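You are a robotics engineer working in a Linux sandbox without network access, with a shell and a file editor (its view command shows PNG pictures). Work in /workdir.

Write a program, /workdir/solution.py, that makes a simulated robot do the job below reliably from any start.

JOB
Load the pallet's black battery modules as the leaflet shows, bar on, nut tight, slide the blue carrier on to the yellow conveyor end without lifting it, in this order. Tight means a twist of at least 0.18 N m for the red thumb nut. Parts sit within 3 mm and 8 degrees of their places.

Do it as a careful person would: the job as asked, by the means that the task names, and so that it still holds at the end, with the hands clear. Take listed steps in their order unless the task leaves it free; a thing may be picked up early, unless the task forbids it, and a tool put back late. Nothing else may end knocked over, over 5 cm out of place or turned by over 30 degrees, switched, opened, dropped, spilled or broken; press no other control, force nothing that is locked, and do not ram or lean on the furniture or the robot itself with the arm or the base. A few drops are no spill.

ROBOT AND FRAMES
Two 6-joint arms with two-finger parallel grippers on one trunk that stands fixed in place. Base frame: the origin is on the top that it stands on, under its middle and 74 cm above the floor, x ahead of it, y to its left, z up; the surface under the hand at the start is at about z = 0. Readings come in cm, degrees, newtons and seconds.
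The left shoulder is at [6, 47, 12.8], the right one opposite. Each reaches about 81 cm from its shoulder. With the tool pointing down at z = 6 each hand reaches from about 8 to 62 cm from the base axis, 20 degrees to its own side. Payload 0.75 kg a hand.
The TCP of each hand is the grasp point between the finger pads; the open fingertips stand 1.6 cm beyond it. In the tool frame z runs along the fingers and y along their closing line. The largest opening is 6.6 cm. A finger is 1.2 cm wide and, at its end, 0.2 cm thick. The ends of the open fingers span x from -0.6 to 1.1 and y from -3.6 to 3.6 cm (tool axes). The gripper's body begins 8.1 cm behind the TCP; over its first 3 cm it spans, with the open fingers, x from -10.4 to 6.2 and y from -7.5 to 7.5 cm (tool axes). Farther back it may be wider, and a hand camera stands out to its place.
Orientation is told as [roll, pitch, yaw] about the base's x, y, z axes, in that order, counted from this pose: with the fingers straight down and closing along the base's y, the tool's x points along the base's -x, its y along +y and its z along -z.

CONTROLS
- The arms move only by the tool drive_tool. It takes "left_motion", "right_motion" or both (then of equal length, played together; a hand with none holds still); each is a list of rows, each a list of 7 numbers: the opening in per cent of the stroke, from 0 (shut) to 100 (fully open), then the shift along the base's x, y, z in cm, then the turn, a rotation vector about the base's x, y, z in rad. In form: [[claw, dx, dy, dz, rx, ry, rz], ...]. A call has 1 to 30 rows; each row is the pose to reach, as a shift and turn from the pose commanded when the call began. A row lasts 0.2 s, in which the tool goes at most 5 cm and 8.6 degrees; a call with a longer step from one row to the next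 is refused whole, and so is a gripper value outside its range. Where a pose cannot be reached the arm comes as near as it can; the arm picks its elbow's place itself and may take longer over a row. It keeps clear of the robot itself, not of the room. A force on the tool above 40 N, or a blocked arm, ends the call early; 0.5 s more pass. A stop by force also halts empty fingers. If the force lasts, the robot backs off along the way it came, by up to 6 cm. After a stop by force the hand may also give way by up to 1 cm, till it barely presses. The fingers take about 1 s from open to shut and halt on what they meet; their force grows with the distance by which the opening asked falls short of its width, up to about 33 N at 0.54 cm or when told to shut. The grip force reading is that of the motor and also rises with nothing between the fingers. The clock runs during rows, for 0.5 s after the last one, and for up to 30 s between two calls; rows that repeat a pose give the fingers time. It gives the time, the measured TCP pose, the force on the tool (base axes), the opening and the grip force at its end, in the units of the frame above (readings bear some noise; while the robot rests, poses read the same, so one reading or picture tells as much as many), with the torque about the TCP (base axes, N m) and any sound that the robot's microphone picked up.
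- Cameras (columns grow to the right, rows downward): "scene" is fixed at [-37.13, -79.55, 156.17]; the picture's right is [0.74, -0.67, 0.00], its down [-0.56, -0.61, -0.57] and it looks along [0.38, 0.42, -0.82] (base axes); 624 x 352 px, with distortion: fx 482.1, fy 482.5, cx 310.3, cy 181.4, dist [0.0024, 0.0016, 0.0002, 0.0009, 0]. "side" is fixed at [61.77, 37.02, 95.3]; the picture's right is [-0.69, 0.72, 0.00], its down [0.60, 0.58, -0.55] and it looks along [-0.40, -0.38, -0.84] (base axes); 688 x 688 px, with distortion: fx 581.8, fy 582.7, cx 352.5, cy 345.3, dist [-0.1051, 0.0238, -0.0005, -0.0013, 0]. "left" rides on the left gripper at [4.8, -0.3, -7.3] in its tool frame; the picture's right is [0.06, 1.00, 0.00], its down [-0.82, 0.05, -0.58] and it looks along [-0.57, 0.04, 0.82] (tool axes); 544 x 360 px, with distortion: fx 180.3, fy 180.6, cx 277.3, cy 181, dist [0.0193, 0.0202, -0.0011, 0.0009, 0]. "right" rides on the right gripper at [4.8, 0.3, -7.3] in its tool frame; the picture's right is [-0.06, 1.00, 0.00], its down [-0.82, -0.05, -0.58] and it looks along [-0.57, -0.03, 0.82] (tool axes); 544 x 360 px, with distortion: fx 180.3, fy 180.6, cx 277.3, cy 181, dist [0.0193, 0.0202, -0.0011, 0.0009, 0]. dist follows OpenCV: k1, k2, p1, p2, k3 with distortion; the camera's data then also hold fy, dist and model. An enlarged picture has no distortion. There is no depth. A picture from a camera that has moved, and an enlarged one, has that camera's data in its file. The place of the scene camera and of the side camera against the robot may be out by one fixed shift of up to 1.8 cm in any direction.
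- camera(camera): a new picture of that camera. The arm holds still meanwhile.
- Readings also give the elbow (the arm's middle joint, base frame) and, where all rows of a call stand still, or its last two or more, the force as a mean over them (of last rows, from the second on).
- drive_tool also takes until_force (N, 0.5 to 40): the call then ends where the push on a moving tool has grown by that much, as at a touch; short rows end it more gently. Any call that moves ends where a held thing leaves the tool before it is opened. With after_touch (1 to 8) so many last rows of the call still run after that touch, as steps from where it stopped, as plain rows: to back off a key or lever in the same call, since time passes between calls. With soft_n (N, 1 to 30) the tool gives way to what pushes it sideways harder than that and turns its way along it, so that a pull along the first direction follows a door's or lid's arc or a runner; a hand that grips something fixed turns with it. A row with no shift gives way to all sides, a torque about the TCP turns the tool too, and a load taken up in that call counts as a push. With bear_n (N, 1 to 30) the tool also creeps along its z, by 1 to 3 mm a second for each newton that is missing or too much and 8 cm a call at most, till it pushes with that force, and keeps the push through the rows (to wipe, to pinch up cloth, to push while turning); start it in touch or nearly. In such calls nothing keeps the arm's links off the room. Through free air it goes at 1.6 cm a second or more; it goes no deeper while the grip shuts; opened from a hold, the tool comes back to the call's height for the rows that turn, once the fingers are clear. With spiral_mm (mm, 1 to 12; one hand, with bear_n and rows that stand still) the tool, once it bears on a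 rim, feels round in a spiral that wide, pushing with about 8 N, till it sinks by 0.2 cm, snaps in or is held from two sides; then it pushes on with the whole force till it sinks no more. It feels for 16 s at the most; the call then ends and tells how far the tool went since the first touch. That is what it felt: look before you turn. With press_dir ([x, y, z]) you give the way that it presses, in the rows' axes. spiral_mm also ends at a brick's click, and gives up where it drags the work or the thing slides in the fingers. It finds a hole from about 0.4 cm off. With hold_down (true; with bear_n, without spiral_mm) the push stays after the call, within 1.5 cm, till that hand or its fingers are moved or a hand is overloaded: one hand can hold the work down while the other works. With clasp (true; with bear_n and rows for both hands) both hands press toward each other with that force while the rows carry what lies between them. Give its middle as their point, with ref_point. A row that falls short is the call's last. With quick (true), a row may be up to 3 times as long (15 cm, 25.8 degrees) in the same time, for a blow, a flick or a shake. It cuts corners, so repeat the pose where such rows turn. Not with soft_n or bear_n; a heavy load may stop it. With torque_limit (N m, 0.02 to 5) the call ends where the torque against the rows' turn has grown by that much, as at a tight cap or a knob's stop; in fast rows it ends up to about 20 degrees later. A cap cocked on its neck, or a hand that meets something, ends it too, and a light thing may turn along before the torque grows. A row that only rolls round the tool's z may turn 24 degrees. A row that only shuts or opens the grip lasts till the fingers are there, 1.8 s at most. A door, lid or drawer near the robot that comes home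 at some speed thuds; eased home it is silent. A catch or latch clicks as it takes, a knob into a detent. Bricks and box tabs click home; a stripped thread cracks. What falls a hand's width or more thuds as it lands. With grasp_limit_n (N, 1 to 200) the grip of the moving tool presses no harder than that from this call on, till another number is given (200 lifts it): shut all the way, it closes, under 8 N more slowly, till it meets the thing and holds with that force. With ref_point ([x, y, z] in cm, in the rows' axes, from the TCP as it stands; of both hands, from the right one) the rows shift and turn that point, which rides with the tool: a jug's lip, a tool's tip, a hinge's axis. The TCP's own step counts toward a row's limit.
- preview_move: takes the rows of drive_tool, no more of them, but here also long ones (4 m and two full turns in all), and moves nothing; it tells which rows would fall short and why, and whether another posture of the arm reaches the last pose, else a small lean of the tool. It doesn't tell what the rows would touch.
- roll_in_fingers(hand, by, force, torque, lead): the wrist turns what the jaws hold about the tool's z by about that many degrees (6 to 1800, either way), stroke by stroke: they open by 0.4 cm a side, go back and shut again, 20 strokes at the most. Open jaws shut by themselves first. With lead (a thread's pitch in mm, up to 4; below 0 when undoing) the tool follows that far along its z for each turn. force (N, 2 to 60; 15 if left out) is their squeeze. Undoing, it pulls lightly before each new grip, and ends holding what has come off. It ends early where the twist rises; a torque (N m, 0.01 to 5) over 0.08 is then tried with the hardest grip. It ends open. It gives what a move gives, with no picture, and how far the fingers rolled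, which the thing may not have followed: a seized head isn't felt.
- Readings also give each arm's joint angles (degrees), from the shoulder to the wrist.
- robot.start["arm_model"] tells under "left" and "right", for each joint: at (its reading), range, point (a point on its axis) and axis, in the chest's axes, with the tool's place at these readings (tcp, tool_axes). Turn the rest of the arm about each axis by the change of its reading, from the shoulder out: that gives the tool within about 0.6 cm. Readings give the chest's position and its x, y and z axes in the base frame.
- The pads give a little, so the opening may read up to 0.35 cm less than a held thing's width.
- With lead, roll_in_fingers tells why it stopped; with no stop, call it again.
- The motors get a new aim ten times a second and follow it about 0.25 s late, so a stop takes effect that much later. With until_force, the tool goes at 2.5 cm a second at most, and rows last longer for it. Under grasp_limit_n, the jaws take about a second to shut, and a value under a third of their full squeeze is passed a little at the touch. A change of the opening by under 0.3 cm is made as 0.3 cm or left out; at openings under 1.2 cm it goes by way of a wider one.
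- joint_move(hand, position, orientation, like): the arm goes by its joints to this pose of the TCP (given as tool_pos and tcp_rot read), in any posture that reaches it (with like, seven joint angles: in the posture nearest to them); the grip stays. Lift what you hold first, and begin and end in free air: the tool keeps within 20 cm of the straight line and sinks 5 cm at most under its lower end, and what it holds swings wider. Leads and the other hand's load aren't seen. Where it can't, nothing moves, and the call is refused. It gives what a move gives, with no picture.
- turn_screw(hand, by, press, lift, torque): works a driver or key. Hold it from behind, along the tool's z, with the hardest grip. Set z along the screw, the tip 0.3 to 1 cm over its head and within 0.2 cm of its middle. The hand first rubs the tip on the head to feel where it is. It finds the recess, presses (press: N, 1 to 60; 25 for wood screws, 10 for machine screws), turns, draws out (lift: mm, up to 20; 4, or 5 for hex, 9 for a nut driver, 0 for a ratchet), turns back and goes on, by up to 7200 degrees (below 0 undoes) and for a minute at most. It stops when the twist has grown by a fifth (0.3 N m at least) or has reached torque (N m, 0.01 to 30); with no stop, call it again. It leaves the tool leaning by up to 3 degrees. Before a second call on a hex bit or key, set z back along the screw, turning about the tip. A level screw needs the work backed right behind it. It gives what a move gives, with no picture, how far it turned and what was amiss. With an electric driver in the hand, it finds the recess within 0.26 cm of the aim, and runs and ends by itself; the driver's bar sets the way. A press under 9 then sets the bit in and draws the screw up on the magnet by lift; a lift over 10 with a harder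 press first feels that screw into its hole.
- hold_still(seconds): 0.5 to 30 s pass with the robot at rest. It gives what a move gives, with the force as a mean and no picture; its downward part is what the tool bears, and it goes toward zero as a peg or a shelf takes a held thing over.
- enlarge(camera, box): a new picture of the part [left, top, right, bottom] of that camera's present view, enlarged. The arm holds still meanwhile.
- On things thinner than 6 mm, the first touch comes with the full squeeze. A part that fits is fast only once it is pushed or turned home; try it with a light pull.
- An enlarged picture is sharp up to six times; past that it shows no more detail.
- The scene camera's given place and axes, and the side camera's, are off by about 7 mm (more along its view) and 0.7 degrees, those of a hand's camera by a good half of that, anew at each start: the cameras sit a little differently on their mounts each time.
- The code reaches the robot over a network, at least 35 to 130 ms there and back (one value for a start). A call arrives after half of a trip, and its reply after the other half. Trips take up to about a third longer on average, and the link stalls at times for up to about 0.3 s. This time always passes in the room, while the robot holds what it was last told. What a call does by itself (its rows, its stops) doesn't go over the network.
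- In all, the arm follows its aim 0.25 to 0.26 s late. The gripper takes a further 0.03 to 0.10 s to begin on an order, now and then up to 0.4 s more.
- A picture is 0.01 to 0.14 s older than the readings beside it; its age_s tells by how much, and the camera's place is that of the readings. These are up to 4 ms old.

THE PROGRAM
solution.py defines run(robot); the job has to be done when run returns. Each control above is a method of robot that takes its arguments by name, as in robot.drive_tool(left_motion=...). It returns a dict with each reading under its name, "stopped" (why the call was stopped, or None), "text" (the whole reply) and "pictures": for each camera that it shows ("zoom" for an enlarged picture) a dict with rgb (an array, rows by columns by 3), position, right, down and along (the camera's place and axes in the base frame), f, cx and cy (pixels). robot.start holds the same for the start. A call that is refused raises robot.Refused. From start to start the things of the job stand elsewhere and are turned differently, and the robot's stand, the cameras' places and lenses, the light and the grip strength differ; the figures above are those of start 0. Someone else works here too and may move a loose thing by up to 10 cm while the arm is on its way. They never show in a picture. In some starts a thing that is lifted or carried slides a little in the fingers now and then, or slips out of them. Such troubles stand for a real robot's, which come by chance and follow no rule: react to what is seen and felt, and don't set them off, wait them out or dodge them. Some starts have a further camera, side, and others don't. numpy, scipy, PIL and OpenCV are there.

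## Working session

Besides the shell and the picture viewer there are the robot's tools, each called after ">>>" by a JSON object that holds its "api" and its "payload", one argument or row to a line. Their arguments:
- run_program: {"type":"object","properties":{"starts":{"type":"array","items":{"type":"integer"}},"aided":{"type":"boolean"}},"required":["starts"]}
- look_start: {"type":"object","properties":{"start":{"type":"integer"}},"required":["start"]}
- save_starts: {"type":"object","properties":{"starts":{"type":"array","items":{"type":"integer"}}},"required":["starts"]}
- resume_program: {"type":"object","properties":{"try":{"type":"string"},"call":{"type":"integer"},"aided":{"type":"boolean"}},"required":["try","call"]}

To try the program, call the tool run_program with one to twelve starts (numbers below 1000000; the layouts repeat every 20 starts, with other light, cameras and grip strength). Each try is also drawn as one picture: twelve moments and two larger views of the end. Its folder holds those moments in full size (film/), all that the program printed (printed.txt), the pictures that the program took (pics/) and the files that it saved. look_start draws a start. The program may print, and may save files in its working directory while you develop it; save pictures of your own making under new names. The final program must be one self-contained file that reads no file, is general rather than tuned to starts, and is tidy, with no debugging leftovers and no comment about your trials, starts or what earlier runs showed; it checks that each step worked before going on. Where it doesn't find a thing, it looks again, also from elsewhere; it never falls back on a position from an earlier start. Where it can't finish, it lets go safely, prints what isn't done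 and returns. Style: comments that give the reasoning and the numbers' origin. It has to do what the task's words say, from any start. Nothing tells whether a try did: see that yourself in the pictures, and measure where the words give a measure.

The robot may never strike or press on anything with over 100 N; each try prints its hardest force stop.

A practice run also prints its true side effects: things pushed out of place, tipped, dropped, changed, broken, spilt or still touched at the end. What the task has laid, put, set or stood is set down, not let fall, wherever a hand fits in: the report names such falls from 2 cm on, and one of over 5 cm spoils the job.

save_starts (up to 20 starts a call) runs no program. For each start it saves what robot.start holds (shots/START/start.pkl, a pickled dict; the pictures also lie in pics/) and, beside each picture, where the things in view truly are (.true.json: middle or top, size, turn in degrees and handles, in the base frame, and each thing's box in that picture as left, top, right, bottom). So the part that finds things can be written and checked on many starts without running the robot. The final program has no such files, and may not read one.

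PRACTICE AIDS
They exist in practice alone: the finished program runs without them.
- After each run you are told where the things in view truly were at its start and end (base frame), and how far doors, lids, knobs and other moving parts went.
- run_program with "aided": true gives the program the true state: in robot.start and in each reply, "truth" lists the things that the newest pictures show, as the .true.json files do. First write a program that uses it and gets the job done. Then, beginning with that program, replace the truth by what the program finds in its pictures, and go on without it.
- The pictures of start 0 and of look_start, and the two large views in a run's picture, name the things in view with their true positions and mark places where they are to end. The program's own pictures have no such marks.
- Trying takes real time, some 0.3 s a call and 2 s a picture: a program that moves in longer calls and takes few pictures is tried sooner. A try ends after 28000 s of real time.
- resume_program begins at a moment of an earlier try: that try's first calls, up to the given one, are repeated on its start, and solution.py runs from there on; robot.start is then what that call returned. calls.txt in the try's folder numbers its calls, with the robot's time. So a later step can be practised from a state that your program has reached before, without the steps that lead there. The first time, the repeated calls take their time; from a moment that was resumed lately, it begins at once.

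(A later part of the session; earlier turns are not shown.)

```bash
cd /workdir && cat src/c_arm.py src/d_parts.py
```

```text
# ---------------------------------------------------------------------------------------------
# The arms

def finger_points(width, side, length=9.6):
    """Points on a finger: a wedge that grows from its tip to the size given for the body."""
    return np.array([(x, side * (width / 2 + y), TIP_Z - h)
                     for h in np.arange(0, length + 0.01, 0.4)
                     for x in np.linspace(TIP_X[0] - 0.2 * h,
                                          TIP_X[1] + (0.22 if h < 6 else 0.33) * h, 4)
                     for y in (0, 0.2 + 0.43 * h)])


def gripper_points(width):
    """The fingers, and the undersides of their rail, of the front mount and of the camera."""
    rail = [(x, y, -8.1) for x in (-3.5, 0, 3.5) for y in np.linspace(-7.5, 7.5, 11)]
    mount = [(x, y, -8.1) for x in np.linspace(-10.4, 6.2, 12) for y in (-3, 0, 3)]
    camera = [(x, y, -6.2) for x in (3.5, 6.2) for y in (-1.5, 1.5)]
    return np.vstack([finger_points(width, -1), finger_points(width, 1), rail, mount, camera])


def clearance(points, pillars):
    """Least distance of points from upright pillars (x, y, radius, top)."""
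    pillars = np.asarray(pillars, float)
    aside = norm(points[:, None, :2] - pillars[:, :2], axis=2) - pillars[:, 2]
    return np.maximum(aside, points[:, None, 2] - pillars[:, 3]).min()


class Arm:
    """One arm. Its poses are true ones: the readings' joint angles plus calibrated offsets."""

    JOINTS = [0, 1, 3, 4, 5, 6]     # the readings list seven angles; the third joint doesn't exist
    # Friction leaves each joint this far behind its command (measured by small steps to and fro).
    BAND = np.radians([0.12, 1.0, 0.45, 0.12, 0.2, 0.16])
    # Gravity bends shoulder and elbow by this much for each cm of lever, and for each N held.
    SAG, LOAD_SAG = np.radians([[0, 0.02, 0.007, 0, 0, 0], [0, 0.0014, 0.0028, 0, 0, 0]])

    def __init__(self, robot, side):
        self.robot, self.side = robot, side
        self.sign = 1 if side == "left" else -1
        model, chest = robot.start["arm_model"][side], np.array(robot.start["chest position"])
        self.zero = np.radians(model["at"])[self.JOINTS]
        self.limits = np.radians(model["range"])[self.JOINTS]
        self.limits[2, 0] = np.radians(14)      # the elbow is straight at 11 degrees: never flip it
        self.points = np.array(model["point"])[self.JOINTS] + chest
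        self.axes = unit(np.array(model["axis"])[self.JOINTS])
        self.tool = frame(Rotation.from_matrix(np.array(model["tool_axes"]).T).as_matrix(),
                          np.array(model["tcp"]) + chest)
        self.offset = np.zeros(6)
        self.slack = np.zeros(6)                # where each joint stands in its friction band
        self.opening = STROKE                   # the opening asked for
        self.pressed = False                    # whether the command lies beyond something touched
        self.unsure = True                      # whether the command is ill known, as after a stop
        self.held, self.in_hand = None, None    # the part held, and its pose in the tool frame
        self.read(robot.start)
        self.command = self.q                   # the joint angles of the pose last commanded
        picture = robot.start["pictures"].get(side) or robot.camera(camera=side)["pictures"][side]
        self.told_mount = inv(self.forward(self.q)) @ told_pose(picture)
        self.mount = self.told_mount
        self.whole = View(picture, told_pose(picture))

    def forward(self, q, jacobian=False):
        pose, axes, points = np.eye(4), [], []
        for axis, point, angle in zip(self.axes, self.points, q - self.zero):
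            axes.append(pose[:3, :3] @ axis)
            points.append(at(pose, point))
            turn = rot(axis * angle)
            pose = pose @ frame(turn, point - turn @ point)
        pose = pose @ self.tool
        if jacobian:
            return pose, np.c_[np.cross(axes, pose[:3, 3] - np.array(points)), axes].T
        return pose

    def inverse(self, pose, q):
        """Joint angles near q for a pose, and by how much they miss it."""
        weights = np.array([1, 1, 1, 20, 20, 20])   # a turn counts as at the 20 cm of the hand
        for _ in range(40):
            now, jac = self.forward(q, jacobian=True)
            miss, jac = gap(now, pose) * weights, jac * weights[:, None]
            if norm(miss) < 1e-3:
                break
            step = np.linalg.solve(jac.T @ jac + np.eye(6) * (0.05 + 2 * norm(miss)), jac.T @ miss)
            q = np.clip(q + step, *self.limits.T)
        return q, norm(miss)

    def stretch(self, pose):
        """From the shoulder to the wrist, 20 cm behind the TCP: 60.6 cm with the elbow straight."""
        return norm(at(pose, (0, 0, -20)) - self.points[1])

    def may_reach(self, pose):
        """A quick test. Its headings span under 180 degrees, so turns go the right way round."""
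        return -126 <= self.sign * heading(pose) <= 51 and self.stretch(pose) < 60.4

    def reaches(self, pose):
        """Whether the pose leaves the elbow and the wrist room for corrections."""
        if not self.may_reach(pose):
            return False
        out = pose[:2, 3] - self.points[1, :2]
        waist = -self.sign * np.degrees(np.arctan2(out[1], out[0]))
        guess = np.radians([waist, 15, 70, 0, 95, waist + self.sign * heading(pose)])
        q, miss = self.inverse(pose, np.clip(guess, *self.limits.T))
        q = np.degrees(q)
        return miss < 0.02 and 27 < q[2] < 168 and 15 < q[4] < 122 and abs(q[5]) < 168

    def drawn_in(self, pose):
        """The pose, moved toward the shoulder as far as it takes to be reached."""
        inward = unit((self.points[1] - pose[:3, 3]) * [1, 1, 0])
        for distance in np.arange(0, 45, 1.5):
            nearer = frame(pose[:3, :3], pose[:3, 3] + inward * distance)
            if self.reaches(nearer):
                return nearer
        raise Mishap("the arm doesn't reach that far")

    def read(self, reply):
        self.reply = reply
        turn = Rotation.from_euler("xyz", reply[self.side + "_tcp_rot"], degrees=True).as_matrix()
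        told = frame(turn @ DOWN, reply[self.side + "_tool_pos"])
        # The pose is told more finely than the joint angles are.
        self.q = self.inverse(told, np.radians(reply[self.side + "_joint angles"])[self.JOINTS])[0]
        self.width = reply[self.side + "_grip_width"]

    @property
    def pose(self):
        return self.forward(self.q + self.offset)

    @property
    def push(self):
        """The upward force on the tool, the joints' friction included."""
        return self.reply[self.side + "_ft_force"][2]

    @property
    def twist(self):
        """The torque against a clockwise roll, the joint's friction included."""
        return self.reply[self.side + "_torque"][2]

    def holding(self, pose):
        """The tool's pose that brings the held part to this one."""
        return pose @ inv(self.in_hand)

    def sag(self, q):
        weight = self.held.weight if self.held else 0
        return self.forward(q, jacobian=True)[1][2] * (self.SAG + weight * self.LOAD_SAG)

    def send(self, steps, command, **options):
        """Send steps as rows, with the opening asked for; gives why the call stopped, if it did."""
        rows = [[100 * self.opening / STROKE, *map(float, step)] for step in steps]
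        self.read(self.robot.drive_tool(**{self.side + "_motion": rows}, **options))
        # A row that is out of reach also ends a call.
        fell_short = next((key for key in self.reply if "out of reach" in key), None)
        stopped = self.reply["stopped"] or fell_short
        self.command = command
        if stopped:     # the command is now where the tool was, which has sunk a little since
            self.command, self.slack, self.unsure = self.q + self.sag(self.q) / 2, np.zeros(6), True
        return stopped

    def drive(self, commands, **options):
        """Go through commanded joint angles, within a row's limits of 5 cm and 8.6 degrees."""
        poses = [self.forward(self.command)]
        for pose in map(self.forward, commands):
            last = poses[-1]
            step = gap(last, pose)
            parts = int(max(norm(step[:3]) / 4.8, norm(step[3:]) / np.radians(8.2))) + 1
            poses += [shifted(last, step * k / parts) for k in range(1, parts + 1)]
        for first in range(0, len(poses) - 1, 30):
            steps = [gap(poses[first], pose) for pose in poses[first + 1:first + 31]]
            stopped = self.send(steps, commands[-1], **options)
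            if self.held and self.width < self.held.width - 0.55:
                self.held = None
                raise Mishap("it slipped out of the fingers")
            if stopped:
                raise Mishap(stopped)

    def roll(self, degrees, **options):
        """Turn the wrist alone, clockwise as seen from above; False if that was stopped."""
        axis = self.forward(self.command)[:3, 2]
        angles = np.radians(np.linspace(0, degrees, int(abs(degrees) / 23) + 2))
        command = self.command - self.sign * angles[-1] * np.eye(6)[5]
        return not self.send([(0, 0, 0, *axis * angle) for angle in angles], command, **options)

    @property
    def wrist(self):
        """The wrist's angle in degrees, counted like roll()."""
        return -self.sign * np.degrees(self.command[5])

    def renew_command(self):
        """Rows count from the command, so after a stop it is set anew, by an absolute move."""
        pose = self.forward(self.command)
        angles = Rotation.from_matrix(pose[:3, :3] @ DOWN).as_euler("xyz", degrees=True)
        try:
            self.read(self.robot.joint_move(hand=self.side, position=pose[:3, 3].tolist(),
                                            orientation=angles.tolist()))
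        except self.robot.Refused:
            return
        self.slack = np.clip(self.command - self.q - self.sag(self.q), -self.BAND, self.BAND)
        self.unsure, self.pressed = False, True

    def move(self, *waypoints, speed=4.0, pressing=False, **options):
        """Go through the waypoints in straight lines, at `speed` cm a row.

        Each joint is commanded ahead by its sag, and by its friction band in the direction in
        which it moves. What these two leave unexplained here still holds after a short step.
        """
        q, slack, start, commands = self.q, self.slack, self.pose, []
        rest = 0 if self.pressed else self.command - q - slack - self.sag(q)
        for goal in waypoints:
            step = gap(start, goal)
            length = max(norm(step[:3]), np.degrees(norm(step[3:])) / 1.8)
            pace = np.ones(int(length / speed) + (2 if length > 0.6 * speed else 1))
            pace[[0, -1]] = 0.5                 # gentle starts and stops keep the corners sharp
            for part in np.cumsum(pace) / pace.sum():
                ahead, miss = self.inverse(shifted(start, step * part), q + self.offset)
                if miss > 0.1:
                    raise Mishap("the arm doesn't reach that far")
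                ahead = ahead - self.offset
                q, slack = ahead, np.clip(slack + 10 * (ahead - q), -self.BAND, self.BAND)
                rest = rest * np.exp(-max(length - 4, 0) / len(pace) / 8)
                commands.append(q + slack + self.sag(q) + rest)
            start = goal
        short = abs(q - self.q).max() < 0.05
        self.slack, self.pressed = slack, pressing
        self.drive(commands + commands[-1:], **options)
        if pressing:
            return
        if norm(gap(start, self.pose)[:3]) > 1.8:       # in free air it ends within 1 cm
            self.pressed = self.unsure = True
            raise Mishap("the hand was held up on its way")
        if short:                               # a joint that stayed put didn't cross its band
            self.slack = np.clip(slack + q - self.q, -self.BAND, self.BAND)

    def settle(self, goal, point=(0, 0, TIP_Z), within=0.06):
        """Correct until a point that rides with the tool is that near its place, sideways."""
        for _ in range(4):
            miss = at(goal, point) - at(self.pose, point)
            turn = np.degrees(norm(gap(self.pose, goal)[3:]))
            if (norm(miss[:2]) < within and abs(miss[2]) < 0.12 + 2 * within
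                    and turn < 0.5 + 4 * within):
                break
            if miss[2] < -0.5 and self.push > 15:
                self.pressed = True
                raise Mishap("something is in the hand's way")
            self.move(goal)

    def press(self, goal, force):
        """Go down to a pose, and command ever deeper until the soft joints push with that force."""
        for depth in (0.35, 0.9, 1.5, 2.2):
            self.move(raised(goal, -depth), speed=1.0, pressing=True)
            if self.push > force:
                break

    def grip(self, opening, force=200):
        self.opening, self.held = min(opening, STROKE), None
        self.drive([self.command] * 3, grasp_limit_n=force)

    def holds(self, width):
        return width - 0.55 < self.width < width + 0.3      # the pads give by up to 0.35 cm

    def look(self, points=None, margin=12, widest=340, past_fingers=True):
        """A picture from the hand: whole, or enlarged to what it holds of these points."""
        if points is None:
            picture = self.robot.camera(camera=self.side)["pictures"][self.side]
        else:
            size = np.array(self.whole.grey.shape[::-1])
            pixels = np.clip(self.whole.pix(points, self.pose @ self.mount), 0, size)
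            low, high = pixels.min(axis=0) - margin, pixels.max(axis=0) + margin
            # Past six times there is no more detail; under 1.6 times rims and grooves blur away.
            half = size / 2 * np.clip(((high - low) / size).max(), 1 / 6, widest / size[0])
            middle = np.clip((low + high) / 2, half, size - half)
            box = [int(round(x)) for x in (*(middle - half), *(middle + half))]
            picture = self.robot.enlarge(camera=self.side, box=box)["pictures"]["zoom"]
        self.q = self.inverse(told_pose(picture) @ inv(self.told_mount), self.q)[0]
        view = View(picture, self.pose @ self.mount)
        for side in (-1, 1) if past_fingers else ():
            view.cover(at(self.pose, finger_points(self.width, side, 7.2)))
        return view


def calibrate(arms, sights, fingers, carrier):
    """Fit the arms' joint offsets and camera mounts, and the carrier's place, to what was seen.

    sights: (arm, joint readings, carrier in the camera's frame, weight of that fit).
    fingers: for an arm, the tool in the camera's frame, as its fingertips show it.
    """
    # What is known beforehand: offsets of about 2 degrees, mounts off by 4 mm and 0.4 degrees.
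    sigma = np.concatenate([np.radians([2] * 6), [0.4] * 3, np.radians([0.4] * 3)])
    floor = spread(0.025, 0.025, 0.06, 0.05)        # what six offsets leave unexplained
    whiten = [np.linalg.cholesky(inv(inv(weight) + floor)).T for *_, weight in sights]
    finger_sigma = np.concatenate([[0.05, 0.04, 0.03], np.radians([1, 1, 0.25])])

    def unpack(x):
        parts = {arm: x[3 + 12 * k:15 + 12 * k] * sigma for k, arm in enumerate(arms)}
        place = frame(about_z(heading(carrier) + x[2]), (*(carrier[:2, 3] + x[:2]), RIM_Z))
        return place, {arm: (p[:6], shifted(arm.told_mount, p[6:])) for arm, p in parts.items()}

    def misses(x):
        place, models = unpack(x)
        rows = [x[:3] / 10, x[3:]]
        for (arm, q, seen, _), scale in zip(sights, whiten):
            offset, mount = models[arm]
            rows.append(scale @ gap(place, arm.forward(q + offset) @ mount @ seen))
        for arm, seen in fingers.items():
            rows.append(gap(np.eye(4), models[arm][1] @ seen) / finger_sigma)
        return np.concatenate(rows)

    fit = least_squares(misses, np.zeros(3 + 12 * len(arms)))
    fit = least_squares(misses, fit.x, loss="soft_l1", f_scale=2)
    place, models = unpack(fit.x)
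    for arm in arms:
        arm.offset, arm.mount = models[arm]
    return place, np.sqrt(np.mean(fit.fun ** 2))


# ---------------------------------------------------------------------------------------------
# The three kinds of part: how each looks and how it may be held

class Part:
    STANDING = spread(0.5, 0.2, 0.5, 5)     # how well a pose is known before the fit
    HELD = spread(0.5, 0.7, 6, 8)           # a part may have slid in the fingers
    turns, symmetry = (0,), (0,)            # yaws that tell it apart, and yaws that don't
    held_turns = (0,)
    least = 0.55                            # share of its edges that has to be in sight ...
    sure = 0.7                              # ... and share of those that has to fit
    widest = 340                            # pixels of the hand's picture that are enlarged at most

    def __init__(self):
        self.opening = min(self.width + 0.9, STROKE)
        self.loose = []                     # poses of those that stand about, not yet fitted
        self.lost = []                      # places where one went missing
        self.source = None                  # where the last one was taken from

    def spot(self, view, expected, reach, cov, turns=(0,), scales=(1,), top=2):
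        """Poses of such parts within reach of the expected pose, the best first."""
        images, fits = self.images(view), []
        per_cm = np.clip(view.focus[0] / norm(view.eye(expected)), 4, min(24, 170 / reach))
        starts = scan(view, expected, self.sketch(), reach, per_cm, turns, scales, top, images)
        for start in starts + [expected] * (reach <= 2):
            fit = track(view, start, cov, self.edges(view, start), widths=(8, 5, 3), images=images)
            if fit.share > 0.4:
                edges = self.edges(view, fit.pose)
                fit = track(view, fit.pose, cov, edges, widths=(3, 2, 2), images=images)
                if (fit.share > self.sure and fit.count > self.least * len(edges)
                        and self.check(view, fit.pose)):
                    fits.append(fit)
        return [self.turned(view, fit.pose) for fit in sorted(fits, key=lambda fit: -fit.count)]

    def span(self):
        """Points that a picture of the held part has to take in."""
        return circle(UP * 0, self.radius + 0.6, 8, 1)[:, :3]

    def images(self, view):
        return [view.grey]

    def check(self, view, pose):
        return True

    def turned(self, view, pose):
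        return pose

    def standing(self, view, pose):
        """The pose of a part that stands about; the fit's small tilt is only noise."""
        return levelled(pose)

    def grips(self, source):
        """(cost, the tool's pose in the part's frame), with the pads' middle on the part's axis."""
        for lean in self.leans:
            for yaw in self.yaws:
                axes = tool_axes(yaw, lean)
                for extra, depth in enumerate(self.depths):
                    depth = min(depth, source[2, 3] - 0.3)
                    place = -UP * depth - axes @ (self.pad, 0, TIP_Z)
                    yield 0.06 * lean + extra, frame(axes, place)


class Module(Part):
    name = "module"
    width, height, radius, weight = 2 * MODULE_R, MODULE_H, MODULE_R, 2.8
    tops = (TRAY_TOP, MODULE_H, RIM_Z + SEAT_Z)
    sure = 0.83                             # strict, since a foot is round and much like a lid
    # 2.5 cm deep, the fingers' wedge still fits between two modules of a row.
    leans, yaws, depths, pad = (0, 6, 12, 18), range(-180, 180, 6), (2.5,), PAD_X

    def images(self, view):
        """The lid is bluer than the glossy lip round it, and where it glares itself, brighter."""
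        return [view.bluish, view.grey]

    def sketch(self):
        return circle(UP * LID_Z, LID_R - 0.02, 40, -1)

    def edges(self, view, pose):
        """The lid's outline; seen at a slant, the lip cuts off some of its near side."""
        edges = circle(UP * LID_Z, LID_R, 72, -1)
        sight = view.eye(pose) - edges[:, :3]
        slant = -(edges[:, 6:9] * sight).sum(1) / abs(sight[:, 2])
        cut = np.clip(slant * (LIP_Z - LID_Z) - (LIP_R - LID_R), 0, 0.3)
        edges[:, :3] += edges[:, 6:9] * cut[:, None]
        return edges

    def check(self, view, pose):
        """A pocket far below has the size of a lid, but no black lip round it."""
        lip = at(pose, circle(UP * 0, 2.05, 24, 1)[:, :3])
        return is_blue(*sample(view.rgb, view.pix(lip)).T).mean() < 0.5

    def turned(self, view, pose):
        """The pose turned by less than a quarter turn, so that y runs along the lid's rib."""
        angles = np.arange(-90, 90, 1.0)
        strip = np.stack(np.broadcast_arrays(np.linspace(-0.3, 0.3, 25)[:, None],
                                             np.linspace(-1.35, 1.35, 40), LID_Z + 0.04), axis=-1)
        pixels = view.pix(at(pose, np.array([strip @ about_z(angle).T for angle in angles])))
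        # Averaged along the rib's own direction, its two edges stay sharpest.
        score = sum((np.diff(sample(image, pixels).mean(axis=2), axis=1) ** 2).sum(axis=1)
                    for image in self.images(view))
        score = cv2.GaussianBlur(np.tile(score, 3)[None], (0, 0), 1.5)[0, len(angles):-len(angles)]
        return pose @ frame(about_z(angles[np.argmax(score)]))

    def standing(self, view, pose):
        """The rib has two ends, which the label tells apart; else keep to what was known."""
        known = [old for old in self.loose if apart(old, pose) < 1.2]
        ends = [levelled(pose) @ frame(about_z(turn)) for turn in (0, 180)]
        return max(ends, key=lambda end: self.label_vote(view, end)
                   + 1.2 * np.sign(end[:3, 0] @ (known[0] if known else np.eye(4))[:3, 0]))

    def label_vote(self, view, pose):
        """Above 0 where the label is seen at its place, below 0 where that place is seen bare."""
        angles = np.radians(np.arange(-40, 41, 8))
        out = np.c_[-np.cos(angles), np.sin(angles), 0 * angles]
        sight = view.eye(pose) - MODULE_R * out
        slope = sight[:, :2] / (sight[:, 2:] + 4.4)     # the label is 4.4 cm below the top
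        # Seen along the wall, within 4 degrees, the label shrinks to a sliver that tells nothing.
        facing = (slope * out[:, :2]).sum(axis=1) > np.maximum(0.3 * norm(slope, axis=1), 0.07)
        depths = np.array([1.8, 3.9, 4.4, 4.9])         # bare wall, then three times the label
        points = at(pose, MODULE_R * out[:, None] - UP * depths[:, None])
        grey = sample(view.grey, view.pix(points))
        bright = np.median(grey[:, 1:], axis=1) > 1.6 * grey[:, 0]
        # Only from steeply above is it sure that no neighbour, 1.8 cm away, hides the label.
        steep = 4.4 * norm(slope, axis=1) < 1.8
        return np.where(bright, 1, -1 * steep)[facing & view.shows(points).all(axis=1)].sum()


class Fallen(Part):
    """A module that lies on its side. Its frame: at its middle, z up, y along it toward the lid."""
    name = "fallen module"
    width, height, radius, weight = 2 * MODULE_R, MODULE_R, MODULE_H / 2, 2.8
    tops = (MODULE_R, TRAY_TOP - MODULE_H + MODULE_R)
    turns, sure = range(-90, 90, 6), 0.6    # its label and its shadow blur some of the outline
    STANDING = spread(0.5, 0.5, 0.5, 5)
    R, HALF = MODULE_R - 0.04, MODULE_H / 2 - 0.15      # as it shows, with its rounded edges

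    def images(self, view):
        """All that is brighter than a shadow is levelled, so that only black outlines are left."""
        return [np.minimum(view.grey, 0.8 * np.median(view.grey))]

    def sketch(self):
        return rectangle(self.R, self.HALF, 0, (10, 18), 1)

    def edges(self, view, pose):
        """Its outline: the lines where the sight grazes it, and the ends' edges between them."""
        eye = view.eye(pose)
        toward = unit(eye * [1, 0, 1])
        rise = self.R / norm(eye[[0, 2]])
        edges = []
        for side in (-1, 1):
            end = np.array([0, side * self.HALF, 0])
            out = rise * toward + side * np.sqrt(1 - rise ** 2) * np.cross(toward, (0, 1, 0))
            edges.append(line(self.R * out - 0.9 * end, self.R * out + 0.9 * end, 24, out))
            # Of an end that faces the camera, the lower half stands against the ground.
            half = toward * np.sign(self.HALF - side * eye[1])
            for angle in np.linspace(-1.1, 1.1, 14):
                out = rot((0, angle, 0)) @ half
                edges.append([[*(end + self.R * out), *np.cross(out, (0, 1, 0)), *unit(end)]])
        return np.vstack(edges)

    def check(self, view, pose):
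        """It is far darker than a shadow; and above the bench only the brown tray can bear it."""
        edges = self.edges(view, pose)
        inside, outside = (sample(view.rgb, view.pix(at(pose, edges[:, :3] + step * edges[:, 6:])))
                           for step in (-0.35, 0.8))
        in_tray = is_brown(*outside.T).mean() > 0.3
        dark = (1.3 * inside < outside).mean() > 0.65
        return dark and in_tray == (pose[2, 3] > np.mean(self.tops))

    def standing(self, view, pose):
        height = min(self.tops, key=lambda top: abs(top - pose[2, 3]))
        return raised(levelled(pose), height - pose[2, 3])

    def brass(self, view, pose):
        """How warm in colour the end toward -y looks; the foot has contact rings of brass."""
        pose = (self.spot(view, pose, 1.5, self.STANDING) + [pose])[0]
        rings = np.vstack([circle(UP * 0, radius, 24, 1) for radius in np.arange(0.2, 1.7, 0.2)])
        points = at(pose, rings[:, [0, 2, 1]] - (0, self.HALF, 0))
        red, _, blue = sample(view.rgb, view.pix(points)).T
        return np.median((red - blue) * view.shows(points)) / np.median(view.grey)

    def arc(self, pose, axes, pinch, drag):
        """The tool's poses that pinch it so far from its lid, drag it along, and tip it up.

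        They end 4 mm inside the true arc about the foot's edge, so that this edge stays down.
        """
        edge = np.array([0, -MODULE_H / 2, -MODULE_R])
        lever = np.array([0, MODULE_H - pinch, MODULE_R + 0.2])
        points = [edge + lever] + [
            edge + (0, drag, 0) + rot((part * np.pi / 2, 0, 0)) @ (lever - (0, 0.4 * part, 0))
            for part in np.linspace(0, 1, 7)]
        return [pose @ frame(axes, point - axes @ (PAD_X, 0, 0)) for point in points]

    def sweep(self, pose, axes, side):
        """The tool's poses that roll it 3 cm aside, with one fingertip just behind its top."""
        return [pose @ frame(axes, (side * aside, 0, TIP_Z + 1.5)) for aside in (0.9, 4.4)]


class Bar(Part):
    name = "bar"
    width, height, radius, weight = BAR_W, BAR_T, BAR_L / 2, 2.8
    tops = (REST_Z + BAR_T, BAR_T)
    turns, symmetry, least = range(-90, 90, 3), (0, 180), 0.22
    held_turns = range(-6, 7, 3)
    widest = 480                            # only its far end tells if it has swung in the fingers
    # Held at its middle, where it balances and where the fingertips fit between the modules.
    leans, yaws, depths, pad = (0, 6, 12, 18), (-90, 90), (1.3, 0.85), PAD_X
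    HOLE = rectangle(BAR_HOLE / 2, BAR_HOLE / 2, 0, (12, 12), 1)

    def sketch(self):
        return np.vstack([rectangle(BAR_W / 2, BAR_L / 2, 0, (8, 24), -1), self.HOLE[::2]])

    def edges(self, view, pose):
        return np.vstack([rectangle(BAR_W / 2, BAR_L / 2, 0, (16, 50), -1), self.HOLE])

    def check(self, view, pose):
        """Only the hole tells where along the bar the picture is."""
        return track(view, pose, STILL, self.HOLE, widths=(2.5,)).count > 0.5 * len(self.HOLE)


class Nut(Part):
    name = "nut"
    width, height, radius, weight = 2 * NUT_R - 0.05, NUT_H, NUT_R, 0.2
    tops = (REST_Z + NUT_H, NUT_H, RIM_Z + SEAT_Z + BAR_T / 2 + NUT_H)
    symmetry = range(-180, 180, 60)
    # Held on the tool's own axis, about which the wrist will turn it, and clear of its underside.
    leans, yaws, depths, pad = (0,), range(-180, 180, 10), (NUT_H - 0.5,), 0.0

    def images(self, view):
        return [view.green]     # parts brass from red best

    def sketch(self):
        return np.vstack([circle(UP * 0, BRASS_R, 48, -1), circle(UP * 0, BORE_R, 24, 1)])

    def edges(self, view, pose):
        return self.sketch()

    def check(self, view, pose):
        ring = sample(view.rgb, view.pix(at(pose, circle(UP * 0, 1.05, 24, 1)[:, :3])))
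        return is_red(*ring.T).mean() > 0.5
```

```bash
cd /workdir && cat src/e_cell.py; cat src/f_handler.py | head -330
```

```text
# ---------------------------------------------------------------------------------------------
# The work cell: what stands where, and how the hands get about in it

class Cell:
    FREE_Z = RIM_Z + STUD_TOP + TIP_Z + 2.0     # at this height an empty hand clears everything
    # Places from which a hand looks at the carrier to calibrate itself: cm back toward the
    # shoulder, cm aside, height, lean, roll and twist. They differ in every joint.
    STANCES = [(6, 0, 29, 12, 0, 0), (2, 6, 22, 4, -10, 40), (20, 0, 23, 28, 0, 0),
               (3, -6, 23, 16, 12, -25), (0, 0, 22, 0, 0, 10), (10, 5, 27, 20, -12, 25),
               (8, -4, 25, 10, 6, -10)]

    def __init__(self, robot):
        self.robot = robot
        self.arms = self.left, self.right = Arm(robot, "left"), Arm(robot, "right")
        self.carrier = None
        self.module, self.fallen, self.bar, self.nut = Module(), Fallen(), Bar(), Nut()
        self.loaded = []        # numbers of the filled pockets

    def seat(self, pocket, carrier=None):
        carrier = self.carrier if carrier is None else carrier
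        return carrier @ frame(place=(*POCKETS[pocket], SEAT_Z))

    def cylinders(self):
        """All that stands up from the bench, as (pose of the top, radius, length)."""
        modules = self.module.loose + [self.seat(pocket) for pocket in self.loaded]
        post = (raised(self.carrier, STUD_TOP), POST_R, STUD_TOP + POCKET_DEPTH)
        return [post] + [(module, MODULE_R, MODULE_H) for module in modules]

    def pillars(self, but):
        """What a hand has to keep clear of, as (x, y, radius, top), but for the thing at a pose."""
        rails = [(*at(self.carrier, (x, y, 0))[:2], 1.0, RAIL_Z)
                 for x in (-RAIL_X, RAIL_X) for y in np.arange(-48, 16, 1.5)]
        things = [(*top[:2, 3], radius, top[2, 3])
                  for top, radius, _ in self.cylinders() if apart(top, but) > 1.5]
        return np.array(rails + [(0, 0, MAST_R, 10)] + things)

    def park(self, arm):
        """Fold an arm up in front of its own shoulder, out of the other's way."""
        home = frame(DOWN, arm.points[1] * [1, 1, 0] + (19, -6 * arm.sign, 27))
        if apart(arm.pose, home) > 3:
            self.travel(arm, home, self.FREE_Z)

    def travel(self, arm, goal, height):
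        """Straight up to the height, across, and straight down, as far as the reach allows."""
        def above(pose):
            high = raised(pose, max(height - pose[2, 3], 0))
            return high if arm.stretch(high) < 60.4 else arm.drawn_in(high)

        if arm.unsure:
            arm.move(above(arm.pose), pressing=True)
            arm.renew_command()
        arm.move(*[above(pose) for pose in (arm.pose, goal) if pose[2, 3] < height - 0.3], goal)

    def go(self, arm, goal, height=FREE_Z):
        self.park(self.right if arm is self.left else self.left)
        self.travel(arm, goal, height)

    def nearer(self, pose):
        """Both arms, the one nearer to a pose first."""
        return sorted(self.arms, key=lambda arm: norm(pose[:3, 3] - arm.points[1]))

    def look_down(self, arm, middle, reach):
        """A picture from above of a strip along a pose's y, `reach` to either side of it.

        The fingers leave a band free whose middle lies 11 degrees off the tool's z, toward them.
        """
        yaw = arm.sign * ((arm.sign * heading(middle) + 127) % 180 - 127)
        if not arm.held:
            arm.opening = STROKE
        for lean in (0, 6, 12, 18, 24):
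            axes, sight = tool_axes(yaw, lean), -tool_axes(yaw, lean + 11)[:, 2]
            camera = middle[:3, 3] + sight * (37.3 - middle[2, 3]) / sight[2]
            pose = frame(axes, camera - axes @ arm.mount[:3, 3])
            if arm.reaches(pose):
                break
        self.go(arm, arm.drawn_in(pose))
        return arm.look(at(middle, rectangle(7, reach, 0, (2, 2), 1)[:, :3]), widest=400)

    def stance(self, arm, point, back, aside, height, lean=0, roll=0, twist=0):
        """A pose from which the hand's camera faces a point."""
        out = unit((point - arm.points[1]) * [1, 1, 0])
        place = point * [1, 1, 0] - back * out + aside * arm.sign * np.cross(out, UP) + height * UP
        yaw = np.degrees(np.arctan2(out[1], out[0])) - arm.sign * twist
        yaw = arm.sign * np.clip(arm.sign * yaw, -120, 45)
        axes = about_z(yaw) @ rot([np.radians(-roll * arm.sign), 0, 0]) @ tool_axes(0, lean)
        return arm.drawn_in(frame(axes, place))

    def overviews(self, arm, bearings):
        """Whole pictures of the bench: from high up by a hand, then by the fixed cameras."""
        for bearing in bearings:
            point = arm.points[1] + about_z(-arm.sign * bearing)[:, 0] * 32
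            self.go(arm, self.stance(arm, point, 0, 0, 32, 15))
            yield arm.look()
        self.park(arm)
        for name in ("side", "scene"):
            if name in self.robot.start["pictures"]:
                picture = self.robot.camera(camera=name)["pictures"][name]
                yield View(picture, told_pose(picture))

    def patches(self, arm, bearings, colour, height, least):
        """Poses of the patches of a colour that have at least that area, from view after view."""
        for view in self.overviews(arm, bearings):
            for area, outline in blobs(view, (35, 0, height), 70, colour)[:3]:
                pose = long_axis_pose(outline, height)
                away = norm(pose[:2, 3] - self.nearer(pose)[0].points[1, :2])
                if area > least and away < 62:      # farther from a shoulder, no hand gets at it
                    yield pose

    def sight_carrier(self, arm, guess, stance, reach):
        """Fit the carrier's rims as an uncalibrated arm sees them; None if they aren't there."""
        try:
            self.go(arm, self.stance(arm, guess[:3, 3], *stance))
        except Mishap:
            return None
        view = arm.look(at(guess, rectangle(*PLATE, 0, (3, 5), 1)[:, :3]), margin=10 + 3 * reach)
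        # Up to 6 degrees of error in the camera's aim make the carrier look 12 % nearer or farther.
        starts = scan(view, guess, rim_edges(20), reach, 8, range(-9, 10, 3),
                      np.linspace(0.88, 1.12, 7), top=4)
        fit = best_of(track(view, start, spread(2, 2, 5, 5), rim_edges(40),
                            widths=(6, 5, 4, 3, 3, 2, 2, 1.5)) for start in starts)
        if fit.share < 0.5 or fit.count < 180:
            return None
        return arm, arm.q, inv(view.pose) @ fit.pose, fit.weight

    def sight_fingers(self, arm):
        """The share of the fingertips' outline that fits, and the tool in the camera's frame."""
        edges = finger_edges(arm.width)
        view = arm.look(at(arm.pose, edges[:, :3]), past_fingers=False)
        # The camera may sit a centimetre off, most along its view, and other edges run beside the
        # outline. So start from many places, in a picture too dim for the edges within a finger.
        steps = product((-0.45, 0, 0.45), (-0.6, 0, 0.6), np.linspace(-1.4, 1.4, 5))
        starts = [frame(place=view.pose[:3, :3] @ step) @ arm.pose for step in steps]
        fit = best_of(track(view, start, spread(0.7, 0.7, 0.7, 0.7), edges, images=[view.grey / 3],
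                            widths=(40, 30, 20, 12, 6, 3, 2, 2)) for start in starts)
        return fit.share, inv(view.pose) @ fit.pose

    def get_ready(self):
        """Find the carrier, and calibrate both arms on it."""
        for arm in self.arms:
            self.park(arm)
        for patch in self.patches(self.left, (65, 85, 40), is_blue, RIM_Z - 1, 60):
            guess = frame(place=(*patch[:2, 3], RIM_Z))     # the conveyor runs across the bench
            first = self.nearer(guess)[0]
            sight = self.sight_carrier(first, guess, self.STANCES[0], 9)
            if sight:
                break
        else:
            raise Trouble("the carrier isn't to be seen")
        sights, fingers = [sight], {}
        self.carrier, _ = calibrate([first], sights, fingers, guess)
        for arm in sorted(self.arms, key=lambda arm: arm is not first):
            best = 0.7      # one finger and the other's front edge make up this share
            for stance in self.STANCES[arm is first:]:
                known = [sight for sight in sights if sight[0] is arm]
                if len(known) >= 5 and best > 0.9:
                    break
                sight = self.sight_carrier(arm, self.carrier, stance, 3 if known else 6)
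                if sight:
                    sights.append(sight)
                    share, seen = self.sight_fingers(arm) if best <= 0.9 else (0, None)
                    if share > best:
                        best, fingers[arm] = share, seen
                    self.carrier, misfit = calibrate(self.arms, sights, fingers, self.carrier)
            if sum(sight[0] is arm for sight in sights) < 3:
                raise Trouble(f"the {arm.side} hand's camera doesn't make out the carrier")
        print(f"Calibrated on {len(sights)} pictures, with a misfit of {misfit:.1f} sigma.")

    def see_carrier(self, view, hiding=()):
        """The carrier's pose in this view, or None. It may have rolled along the conveyor."""
        cov = spread(0.3, 0.15, 0.3, 0.5)
        edges = unhidden(view, self.carrier, rim_edges(60), self.cylinders() + list(hiding))
        edges = edges[view.shows(at(self.carrier, edges[:, :3]))]
        if len(edges) < 30:
            return None
        starts = [self.carrier] + scan(view, self.carrier, edges, 2.5, 12, top=2)
        fit = best_of(track(view, start, cov, edges, widths=(4, 3, 2, 2, 1.5)) for start in starts)
        if fit.share < 0.5 or fit.count < 25:
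            return None
        self.carrier = frame(about_z(heading(fit.pose)), (*fit.pose[:2, 3], RIM_Z))
        return fit.pose

    def see_stud(self, arm):
        """Correct the carrier's place by the end of its stud; False if that isn't there."""
        end = raised(self.carrier, STUD_TOP)
        view = arm.look(at(end, circle(UP * 0, 1.5, 8, 1)[:, :3]))
        flat = circle(UP * 0, STUD_FLAT, 48, 1)
        sketch = np.vstack([flat, circle(UP * (STUD_FLAT - STUD_R), STUD_R, 48, 1)])
        images = [view.grey, -view.grey]        # bright steel may glare or look dull
        for start in scan(view, end, sketch, 0.8, 45, top=2, images=images):
            fit = track(view, start, spread(0.1, 0.03, 0.1, 0.1), flat,
                        widths=(4, 3, 3), images=images)
            if fit.count > 0.72 * len(flat):
                self.carrier = frame(self.carrier[:3, :3], (*fit.pose[:2, 3], RIM_Z))
                return True
        return False

    def find_again(self):
        """Find the carrier anew from above, by its lids or its empty pockets; gives the picture."""
        empty = [pocket for pocket in range(len(POCKETS)) if pocket not in self.loaded]
        by_lids = len(empty) <= len(self.loaded)
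        pockets, height, radius, side = ((self.loaded, SEAT_Z + LID_Z, LID_R, -1) if by_lids
                                         else (empty, 0, RIM_IN, 1))
        rings = np.vstack([circle((*POCKETS[k], height), radius, 32, side) for k in pockets])
        for along in (0, -10, 10):
            middle = self.carrier @ frame(place=(0, along, 0))
            view = self.look_down(self.nearer(middle)[0], raised(middle, height), 14)
            images = self.module.images(view) if by_lids else [view.grey]
            fit = best_of(track(view, start, spread(0.5, 0.3, 0.3, 1), rings,
                                widths=(4, 3, 2, 2), images=images)
                          for start in scan(view, middle, rings, 11, 9, images=images))
            if fit.count > 0.5 * len(rings):
                self.carrier = frame(self.carrier[:3, :3], (*fit.pose[:2, 3], RIM_Z))
                return view
        raise Trouble("the carrier is no longer to be seen")


# ---------------------------------------------------------------------------------------------
# Finding, taking and carrying a part

class Handler(Cell):
    HOVER = 1.5             # a carried part waits this far above its place for the last look

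    def note(self, part, view, middle, reach):
        """Bring the list of loose parts up to date with what a view shows round a pose.

        A module's lip looks like the lid of a nearer one, so on a line of sight the lowest counts.
        """
        seen, eye = [], view.pose[:3, 3]
        seats = [self.seat(pocket) for pocket in self.loaded]
        taken = {self.module: seats,
                 self.fallen: [raised(top, -MODULE_H / 2) for top in seats + self.module.loose],
                 self.nut: [], self.bar: []}[part]
        for top in sorted(part.tops):
            plane = frame(place=(*middle[:2, 3], top))
            for pose in part.spot(view, plane, reach, part.STANDING, part.turns, top=12):
                sight = unit(pose[:3, 3] - eye)
                # Only the carrier bears a thing above the tray; a nut on the stud isn't loose.
                borne = top <= TRAY_TOP or 1 < apart(pose, self.carrier) < PLATE[1]
                if borne and all(norm(np.cross(sight, other[:3, 3] - eye)) > MODULE_R
                                 for other in seen + taken):
                    seen.append(part.standing(view, pose))
        if part is self.module:
            part.loose = seen + [old for old in part.loose
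                                 if all(apart(old, new) > 4 for new in seen)]
        elif seen:
            part.loose = seen if part is self.fallen else seen[:1]
        return seen

    def hints(self, part):
        """Poses where a whole picture suggests such a part."""
        if part is self.module:
            yield from self.patches(self.left, (35, 0, 70), is_brown, 5, 80)
        elif part is self.nut:
            yield from self.patches(self.right, (15, 50, -15), is_red, part.tops[0], 2.5)
        else:
            plane = frame(place=(35, -20, part.tops[0]))
            for view in self.overviews(self.right, (30, 60, 0)):
                yield from scan(view, plane, part.sketch(), 32, 4, part.turns, top=2)

    def missing(self, part):
        return (len(POCKETS) - len(self.loaded) if part is self.module else 1) - len(part.loose)

    def look_for(self, part, place, steps):
        """Look down at a place, and at these steps from it, until no part is missing."""
        reach = 9 if part in (self.bar, self.nut) else 16
        for step in steps:
            if self.missing(part) <= 0:
                break
            middle = frame(place[:3, :3], (*at(place, (*step, 0))[:2], part.tops[0]))
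            view = self.look_down(self.nearer(middle)[0], middle, min(reach, 15))
            self.note(part, view, middle, reach)

    def survey(self, part):
        for place in list(part.lost):
            self.search(part, place)
        for place in () if part.loose else self.hints(part):
            steps = [(0, 0), (-5, 0), (5, 0)] if part is self.module else [(0, 0)]
            self.look_for(part, place, steps)
            if part.loose:
                return
            if part is self.module:
                self.search(part, place)
        if not part.loose:
            raise Trouble(f"no {part.name} is to be seen")

    def search(self, part, place):
        """Look round where a part went missing: it may have been moved, or have fallen."""
        ring = [(0, 0), (-11, 0), (11, 0), (0, -15), (0, 15)]
        place = frame(place=place[:3, 3])
        self.look_for(part, place, ring)
        for _ in range(5 if part is self.module else 0):
            self.fallen.loose = []
            if self.missing(part) > 0:
                self.look_for(self.fallen, place, ring)
            lying = next(filter(self.stand_up, self.fallen.loose), None)
            if lying is None:
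                break
            self.look_for(part, lying, ring[:1])
        # One that can't be got at now may lie free once its neighbours are loaded.
        others = [old for old in part.lost if apart(old, place) > 5]
        part.lost = others + [place] if self.missing(part) > 0 else []

    def toward_lid(self, lying):
        """A fallen module's pose with y toward its lid, by a look at each end; None if unsure."""
        ends, warmth = [lying, lying @ frame(about_z(180))], []
        for end in ends:
            beyond = end @ frame(place=(0, -16, 0))
            view = self.look_down(self.nearer(beyond)[0], beyond, 21)
            warmth.append(self.fallen.brass(view, end))
        # Both ends mirror the ground, so only their difference in warmth tells the brass foot.
        return ends[np.argmax(warmth)] if np.ptp(warmth) > 0.1 else None

    def stand_up(self, lying):
        """Tip a fallen module on to its foot, or roll it to where that can be done; else False.

        In a pinch of 5 N it turns between the pads, so the hand can stay upright.
        """
        part, lying = self.fallen, self.toward_lid(lying)
        if lying is None:
            return False
        for arm, lean, yaw in product(self.nearer(lying), (0, 12, -12), (90, -90)):
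            axes = tool_axes(yaw, lean)
            if all(map(arm.reaches, part.arc(lying, axes, 1.5, 0))):
                break
        else:
            return False
        view, pillars = self.look_down(arm, lying, 12), self.pillars(lying)
        for pose in part.spot(view, lying, 1.5, part.STANDING)[:1]:
            lying = part.standing(view, pose)
        pillars = np.vstack([pillars, *pallet_edge(view, lying)])
        for side, drag, pinch in product((0, -1, 1), (0, 2.5, 5), (1.5, 3)):
            arc = part.arc(lying @ frame(place=(3 * side, 0, 0)), axes, pinch, drag)
            way = part.sweep(lying, axes, side) if side else arc
            if (clearance(arc[-1][None, :3, 3] * [1, 1, 0], pillars) > MODULE_R + 0.7
                    and all(self.room(part, pose, pillars) > -0.2 for pose in arc + way)):
                break
        else:
            return False
        arm.opening = part.opening
        self.go(arm, raised(way[0], 4))
        arm.move(way[0], speed=0.5, until_force=15)
        arm.settle(way[0], within=0.2)
        if not side:
            arm.grip(part.width - SQUEEZE, force=5)
        if side or arm.holds(part.width):
            arm.move(*way[1:], speed=1.2, pressing=True)
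            arm.move(arm.pose, pressing=True)
        arm.grip(part.opening)
        arm.move(raised(arm.pose, 5), speed=2)
        return True

    def carry_height(self, part, source, target):
        """Height for a part's top at which it clears all that stands near its way."""
        way = np.linspace(source[:2, 3], target[:2, 3], 60)
        tops = [top for x, y, radius, top in self.pillars(source)
                if norm(way - (x, y), axis=1).min() < radius + part.radius + 1.5]
        if part is not self.module:     # the fingers' tips hang nearly as low as these flat parts
            tops.append(RIM_Z + STUD_TOP)
        return max(tops + [RIM_Z]) + 1.8 + part.height

    def room(self, part, tool, pillars):
        near = pillars[norm(pillars[:, :2] - tool[:2, 3], axis=1) < 20]
        return clearance(at(tool, gripper_points(part.opening)), near) if len(near) else 9.0

    def plan(self, arm, part, source, target):
        """The grip with most room at both ends, and the target as turned for it; or None."""
        pillars, height = self.pillars(source), self.carry_height(part, source, target)
        options = []
        for cost, grip in part.grips(source):
            for turned in (target @ frame(about_z(turn)) for turn in part.symmetry):
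                ends = [source @ grip, turned @ grip]
                highs = [raised(end, height - pose[2, 3])
                         for end, pose in zip(ends, (source, turned))]
                if not all(map(arm.may_reach, ends + highs)):
                    continue
                room = min(self.room(part, end, pillars) for end in ends)
                twist = sum(abs(heading(end) + 40 * arm.sign) for end in ends)
                strain = max(max(map(arm.stretch, highs)) - 58, 0)      # leave reach to correct
                if room > 0.2:
                    options.append((cost + 3 * max(0.9 - room, 0) + 0.002 * twist + 0.4 * strain,
                                    grip, turned, ends + highs))
        for _, grip, turned, poses in sorted(options, key=lambda option: option[0]):
            if all(map(arm.reaches, poses)):
                return grip, turned
        return None

    def bench_place(self, part):
        """A free spot that both arms reach, between the mast and the conveyor."""
        x = min((MAST_R + self.carrier[0, 3] - RAIL_X) / 2 + 2, 15)
        spots = [frame(place=(x, y, part.height)) for y in (-3, -5, -1, -7, 1, 3)]
        others = self.module.loose + self.fallen.loose
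        return max(spots, key=lambda spot: min([apart(spot, other) for other in others] + [13]))

    def take(self, arm, part, source, grip):
        """Look at a part from just above, and grasp it; False if it doesn't stand as planned."""
        depth = -at(grip, (0, 0, TIP_Z))[2]
        arm.opening = part.opening
        self.go(arm, raised(source @ grip, depth + 2.2))
        around = circle(UP * 0, 8 if part is self.module else 4, 12, 1)[:, :3]
        view = arm.look(at(source, around), margin=0)
        seen = self.note(part, view, source, 11 if part is self.module else 3)
        part.loose = [other for other in part.loose if other is not source]
        seen = [pose for pose in seen if norm(gap(source, pose)[:3]) < 1.2]
        if not seen:
            if self.missing(part) > 0:
                raise Mishap("it is no longer where it was")
            return False
        found = min((seen[0] @ frame(about_z(turn)) for turn in part.symmetry),
                    key=lambda pose: norm(gap(source, pose)[3:]))
        if part is self.nut:
            found = frame(source[:3, :3], found[:3, 3])
        tool = found @ grip
        if (norm(gap(source, found)[3:]) > np.radians(8)
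                or self.room(part, tool, self.pillars(found)) < 0.1):
            return False
        part.loose = [other for other in part.loose if other is not seen[0]]
        arm.move(raised(tool, depth + 0.7), tool, speed=2.5)
        arm.settle(tool, within=0.2 if part is self.module else 0.1)
        in_hand = inv(arm.pose) @ found
        arm.grip(part.width - SQUEEZE)
        if not arm.holds(part.width):
            raise Mishap("the fingers missed it")
        arm.held, arm.in_hand, part.source = part, in_hand, found
        return True

    def see_held(self, arm, points=np.zeros((0, 3))):
        """A picture of the held part and of these points; brings arm.in_hand up to date.

        Between two pads a part slides along them, or swings about their closing line.
        """
        part, expected = arm.held, arm.pose @ arm.in_hand
        view = arm.look(np.vstack([at(expected, part.span()), points]), widest=part.widest)
        for swing in (0, 15, -15):
            guess = arm.pose @ frame(rot([0, np.radians(swing), 0])) @ arm.in_hand
            seen = part.spot(view, guess, 2, part.HELD, part.held_turns, np.linspace(0.8, 1.1, 7))
            if seen:
                arm.in_hand = inv(arm.pose) @ seen[0]
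                break
        return view

    def carry(self, arm, goal):
        """Carry the held part over everything in between to above a pose, and look at it there."""
        source = arm.pose @ arm.in_hand
        height = self.carry_height(arm.held, source, goal)
        above = arm.holding(raised(goal, height - goal[2, 3]))
        self.go(arm, above, above[2, 3])
        self.see_held(arm)

    def let_go(self, arm):
        """Ease the push first, or the hand would spring on when the fingers open."""
        part = arm.held
        arm.move(arm.pose, pressing=True)
        arm.grip(part.opening)
        arm.move(raised(arm.pose, part.depths[0] + 1.5), speed=2.5)

    def set_down(self, arm, spot):
        """Stand the held part on the bench."""
        part = arm.held
        self.carry(arm, spot)
        arm.move(arm.holding(raised(spot, self.HOVER)))
        arm.press(arm.holding(spot), 5)
        spot = levelled(arm.pose @ arm.in_hand)
        self.let_go(arm)
        part.loose.append(spot)

    def put_aside(self, arm):
        """Free a hand: a module is stood on the bench, turned as it is; the others go back."""
        part, turn = arm.held, levelled(arm.pose @ arm.in_hand)[:3, :3]
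        spot = frame(turn, self.bench_place(part)[:3, 3]) if part is self.module else part.source
        self.set_down(arm, spot)

    def recover(self, arm, part):
        """After a mishap, free the hand and see how things stand."""
        if arm.held:
            self.put_aside(arm)
            self.find_again()
        else:
            arm.grip(part.opening)
            self.search(part, arm.pose)

    def choose(self, part, target):
        """The next move as (arm, source, goal, plan): to the target, or else to the bench.

        One that stands on the bench goes first, so that the bench is free again. A wrist can't
        turn a module right round in one go, so the last resort is to set it down turned half way.
        """
        near, far = self.nearer(target)
        bench = self.bench_place(part)
        for source in sorted(part.loose, key=lambda pose: (pose[2, 3] > part.height + 2,
                                                           apart(pose, target))):
            half_way = bench @ frame(about_z(heading(source) / 2))
            for arm, goal in [(near, target), (far, target), (far, bench), (near, bench),
                              (far, half_way), (near, half_way)]:
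                if plan := self.plan(arm, part, source, goal):
                    return arm, source, goal, plan
        raise Trouble(f"a {part.name} stands where no hand can take it")

    def fetch(self, part, on_carrier, fit):
        """Bring a part to its place on the carrier and have fit(arm, place) put it in."""
        arm, troubled = self.left, False
        for _ in range(12):
            try:
                if troubled:
                    self.recover(arm, part)
                    troubled = False
                if not part.loose:
                    self.survey(part)
                target = self.carrier @ frame(place=on_carrier)
                arm, source, goal, (grip, turned) = self.choose(part, target)
                if self.take(arm, part, source, grip):
                    if goal is target:
                        return fit(arm, turned)
                    self.set_down(arm, turned)
            except Mishap as mishap:
                print(f"The {part.name}: {mishap}.")
                troubled = True
        raise Trouble(f"the {part.name} couldn't be brought to its place")
```

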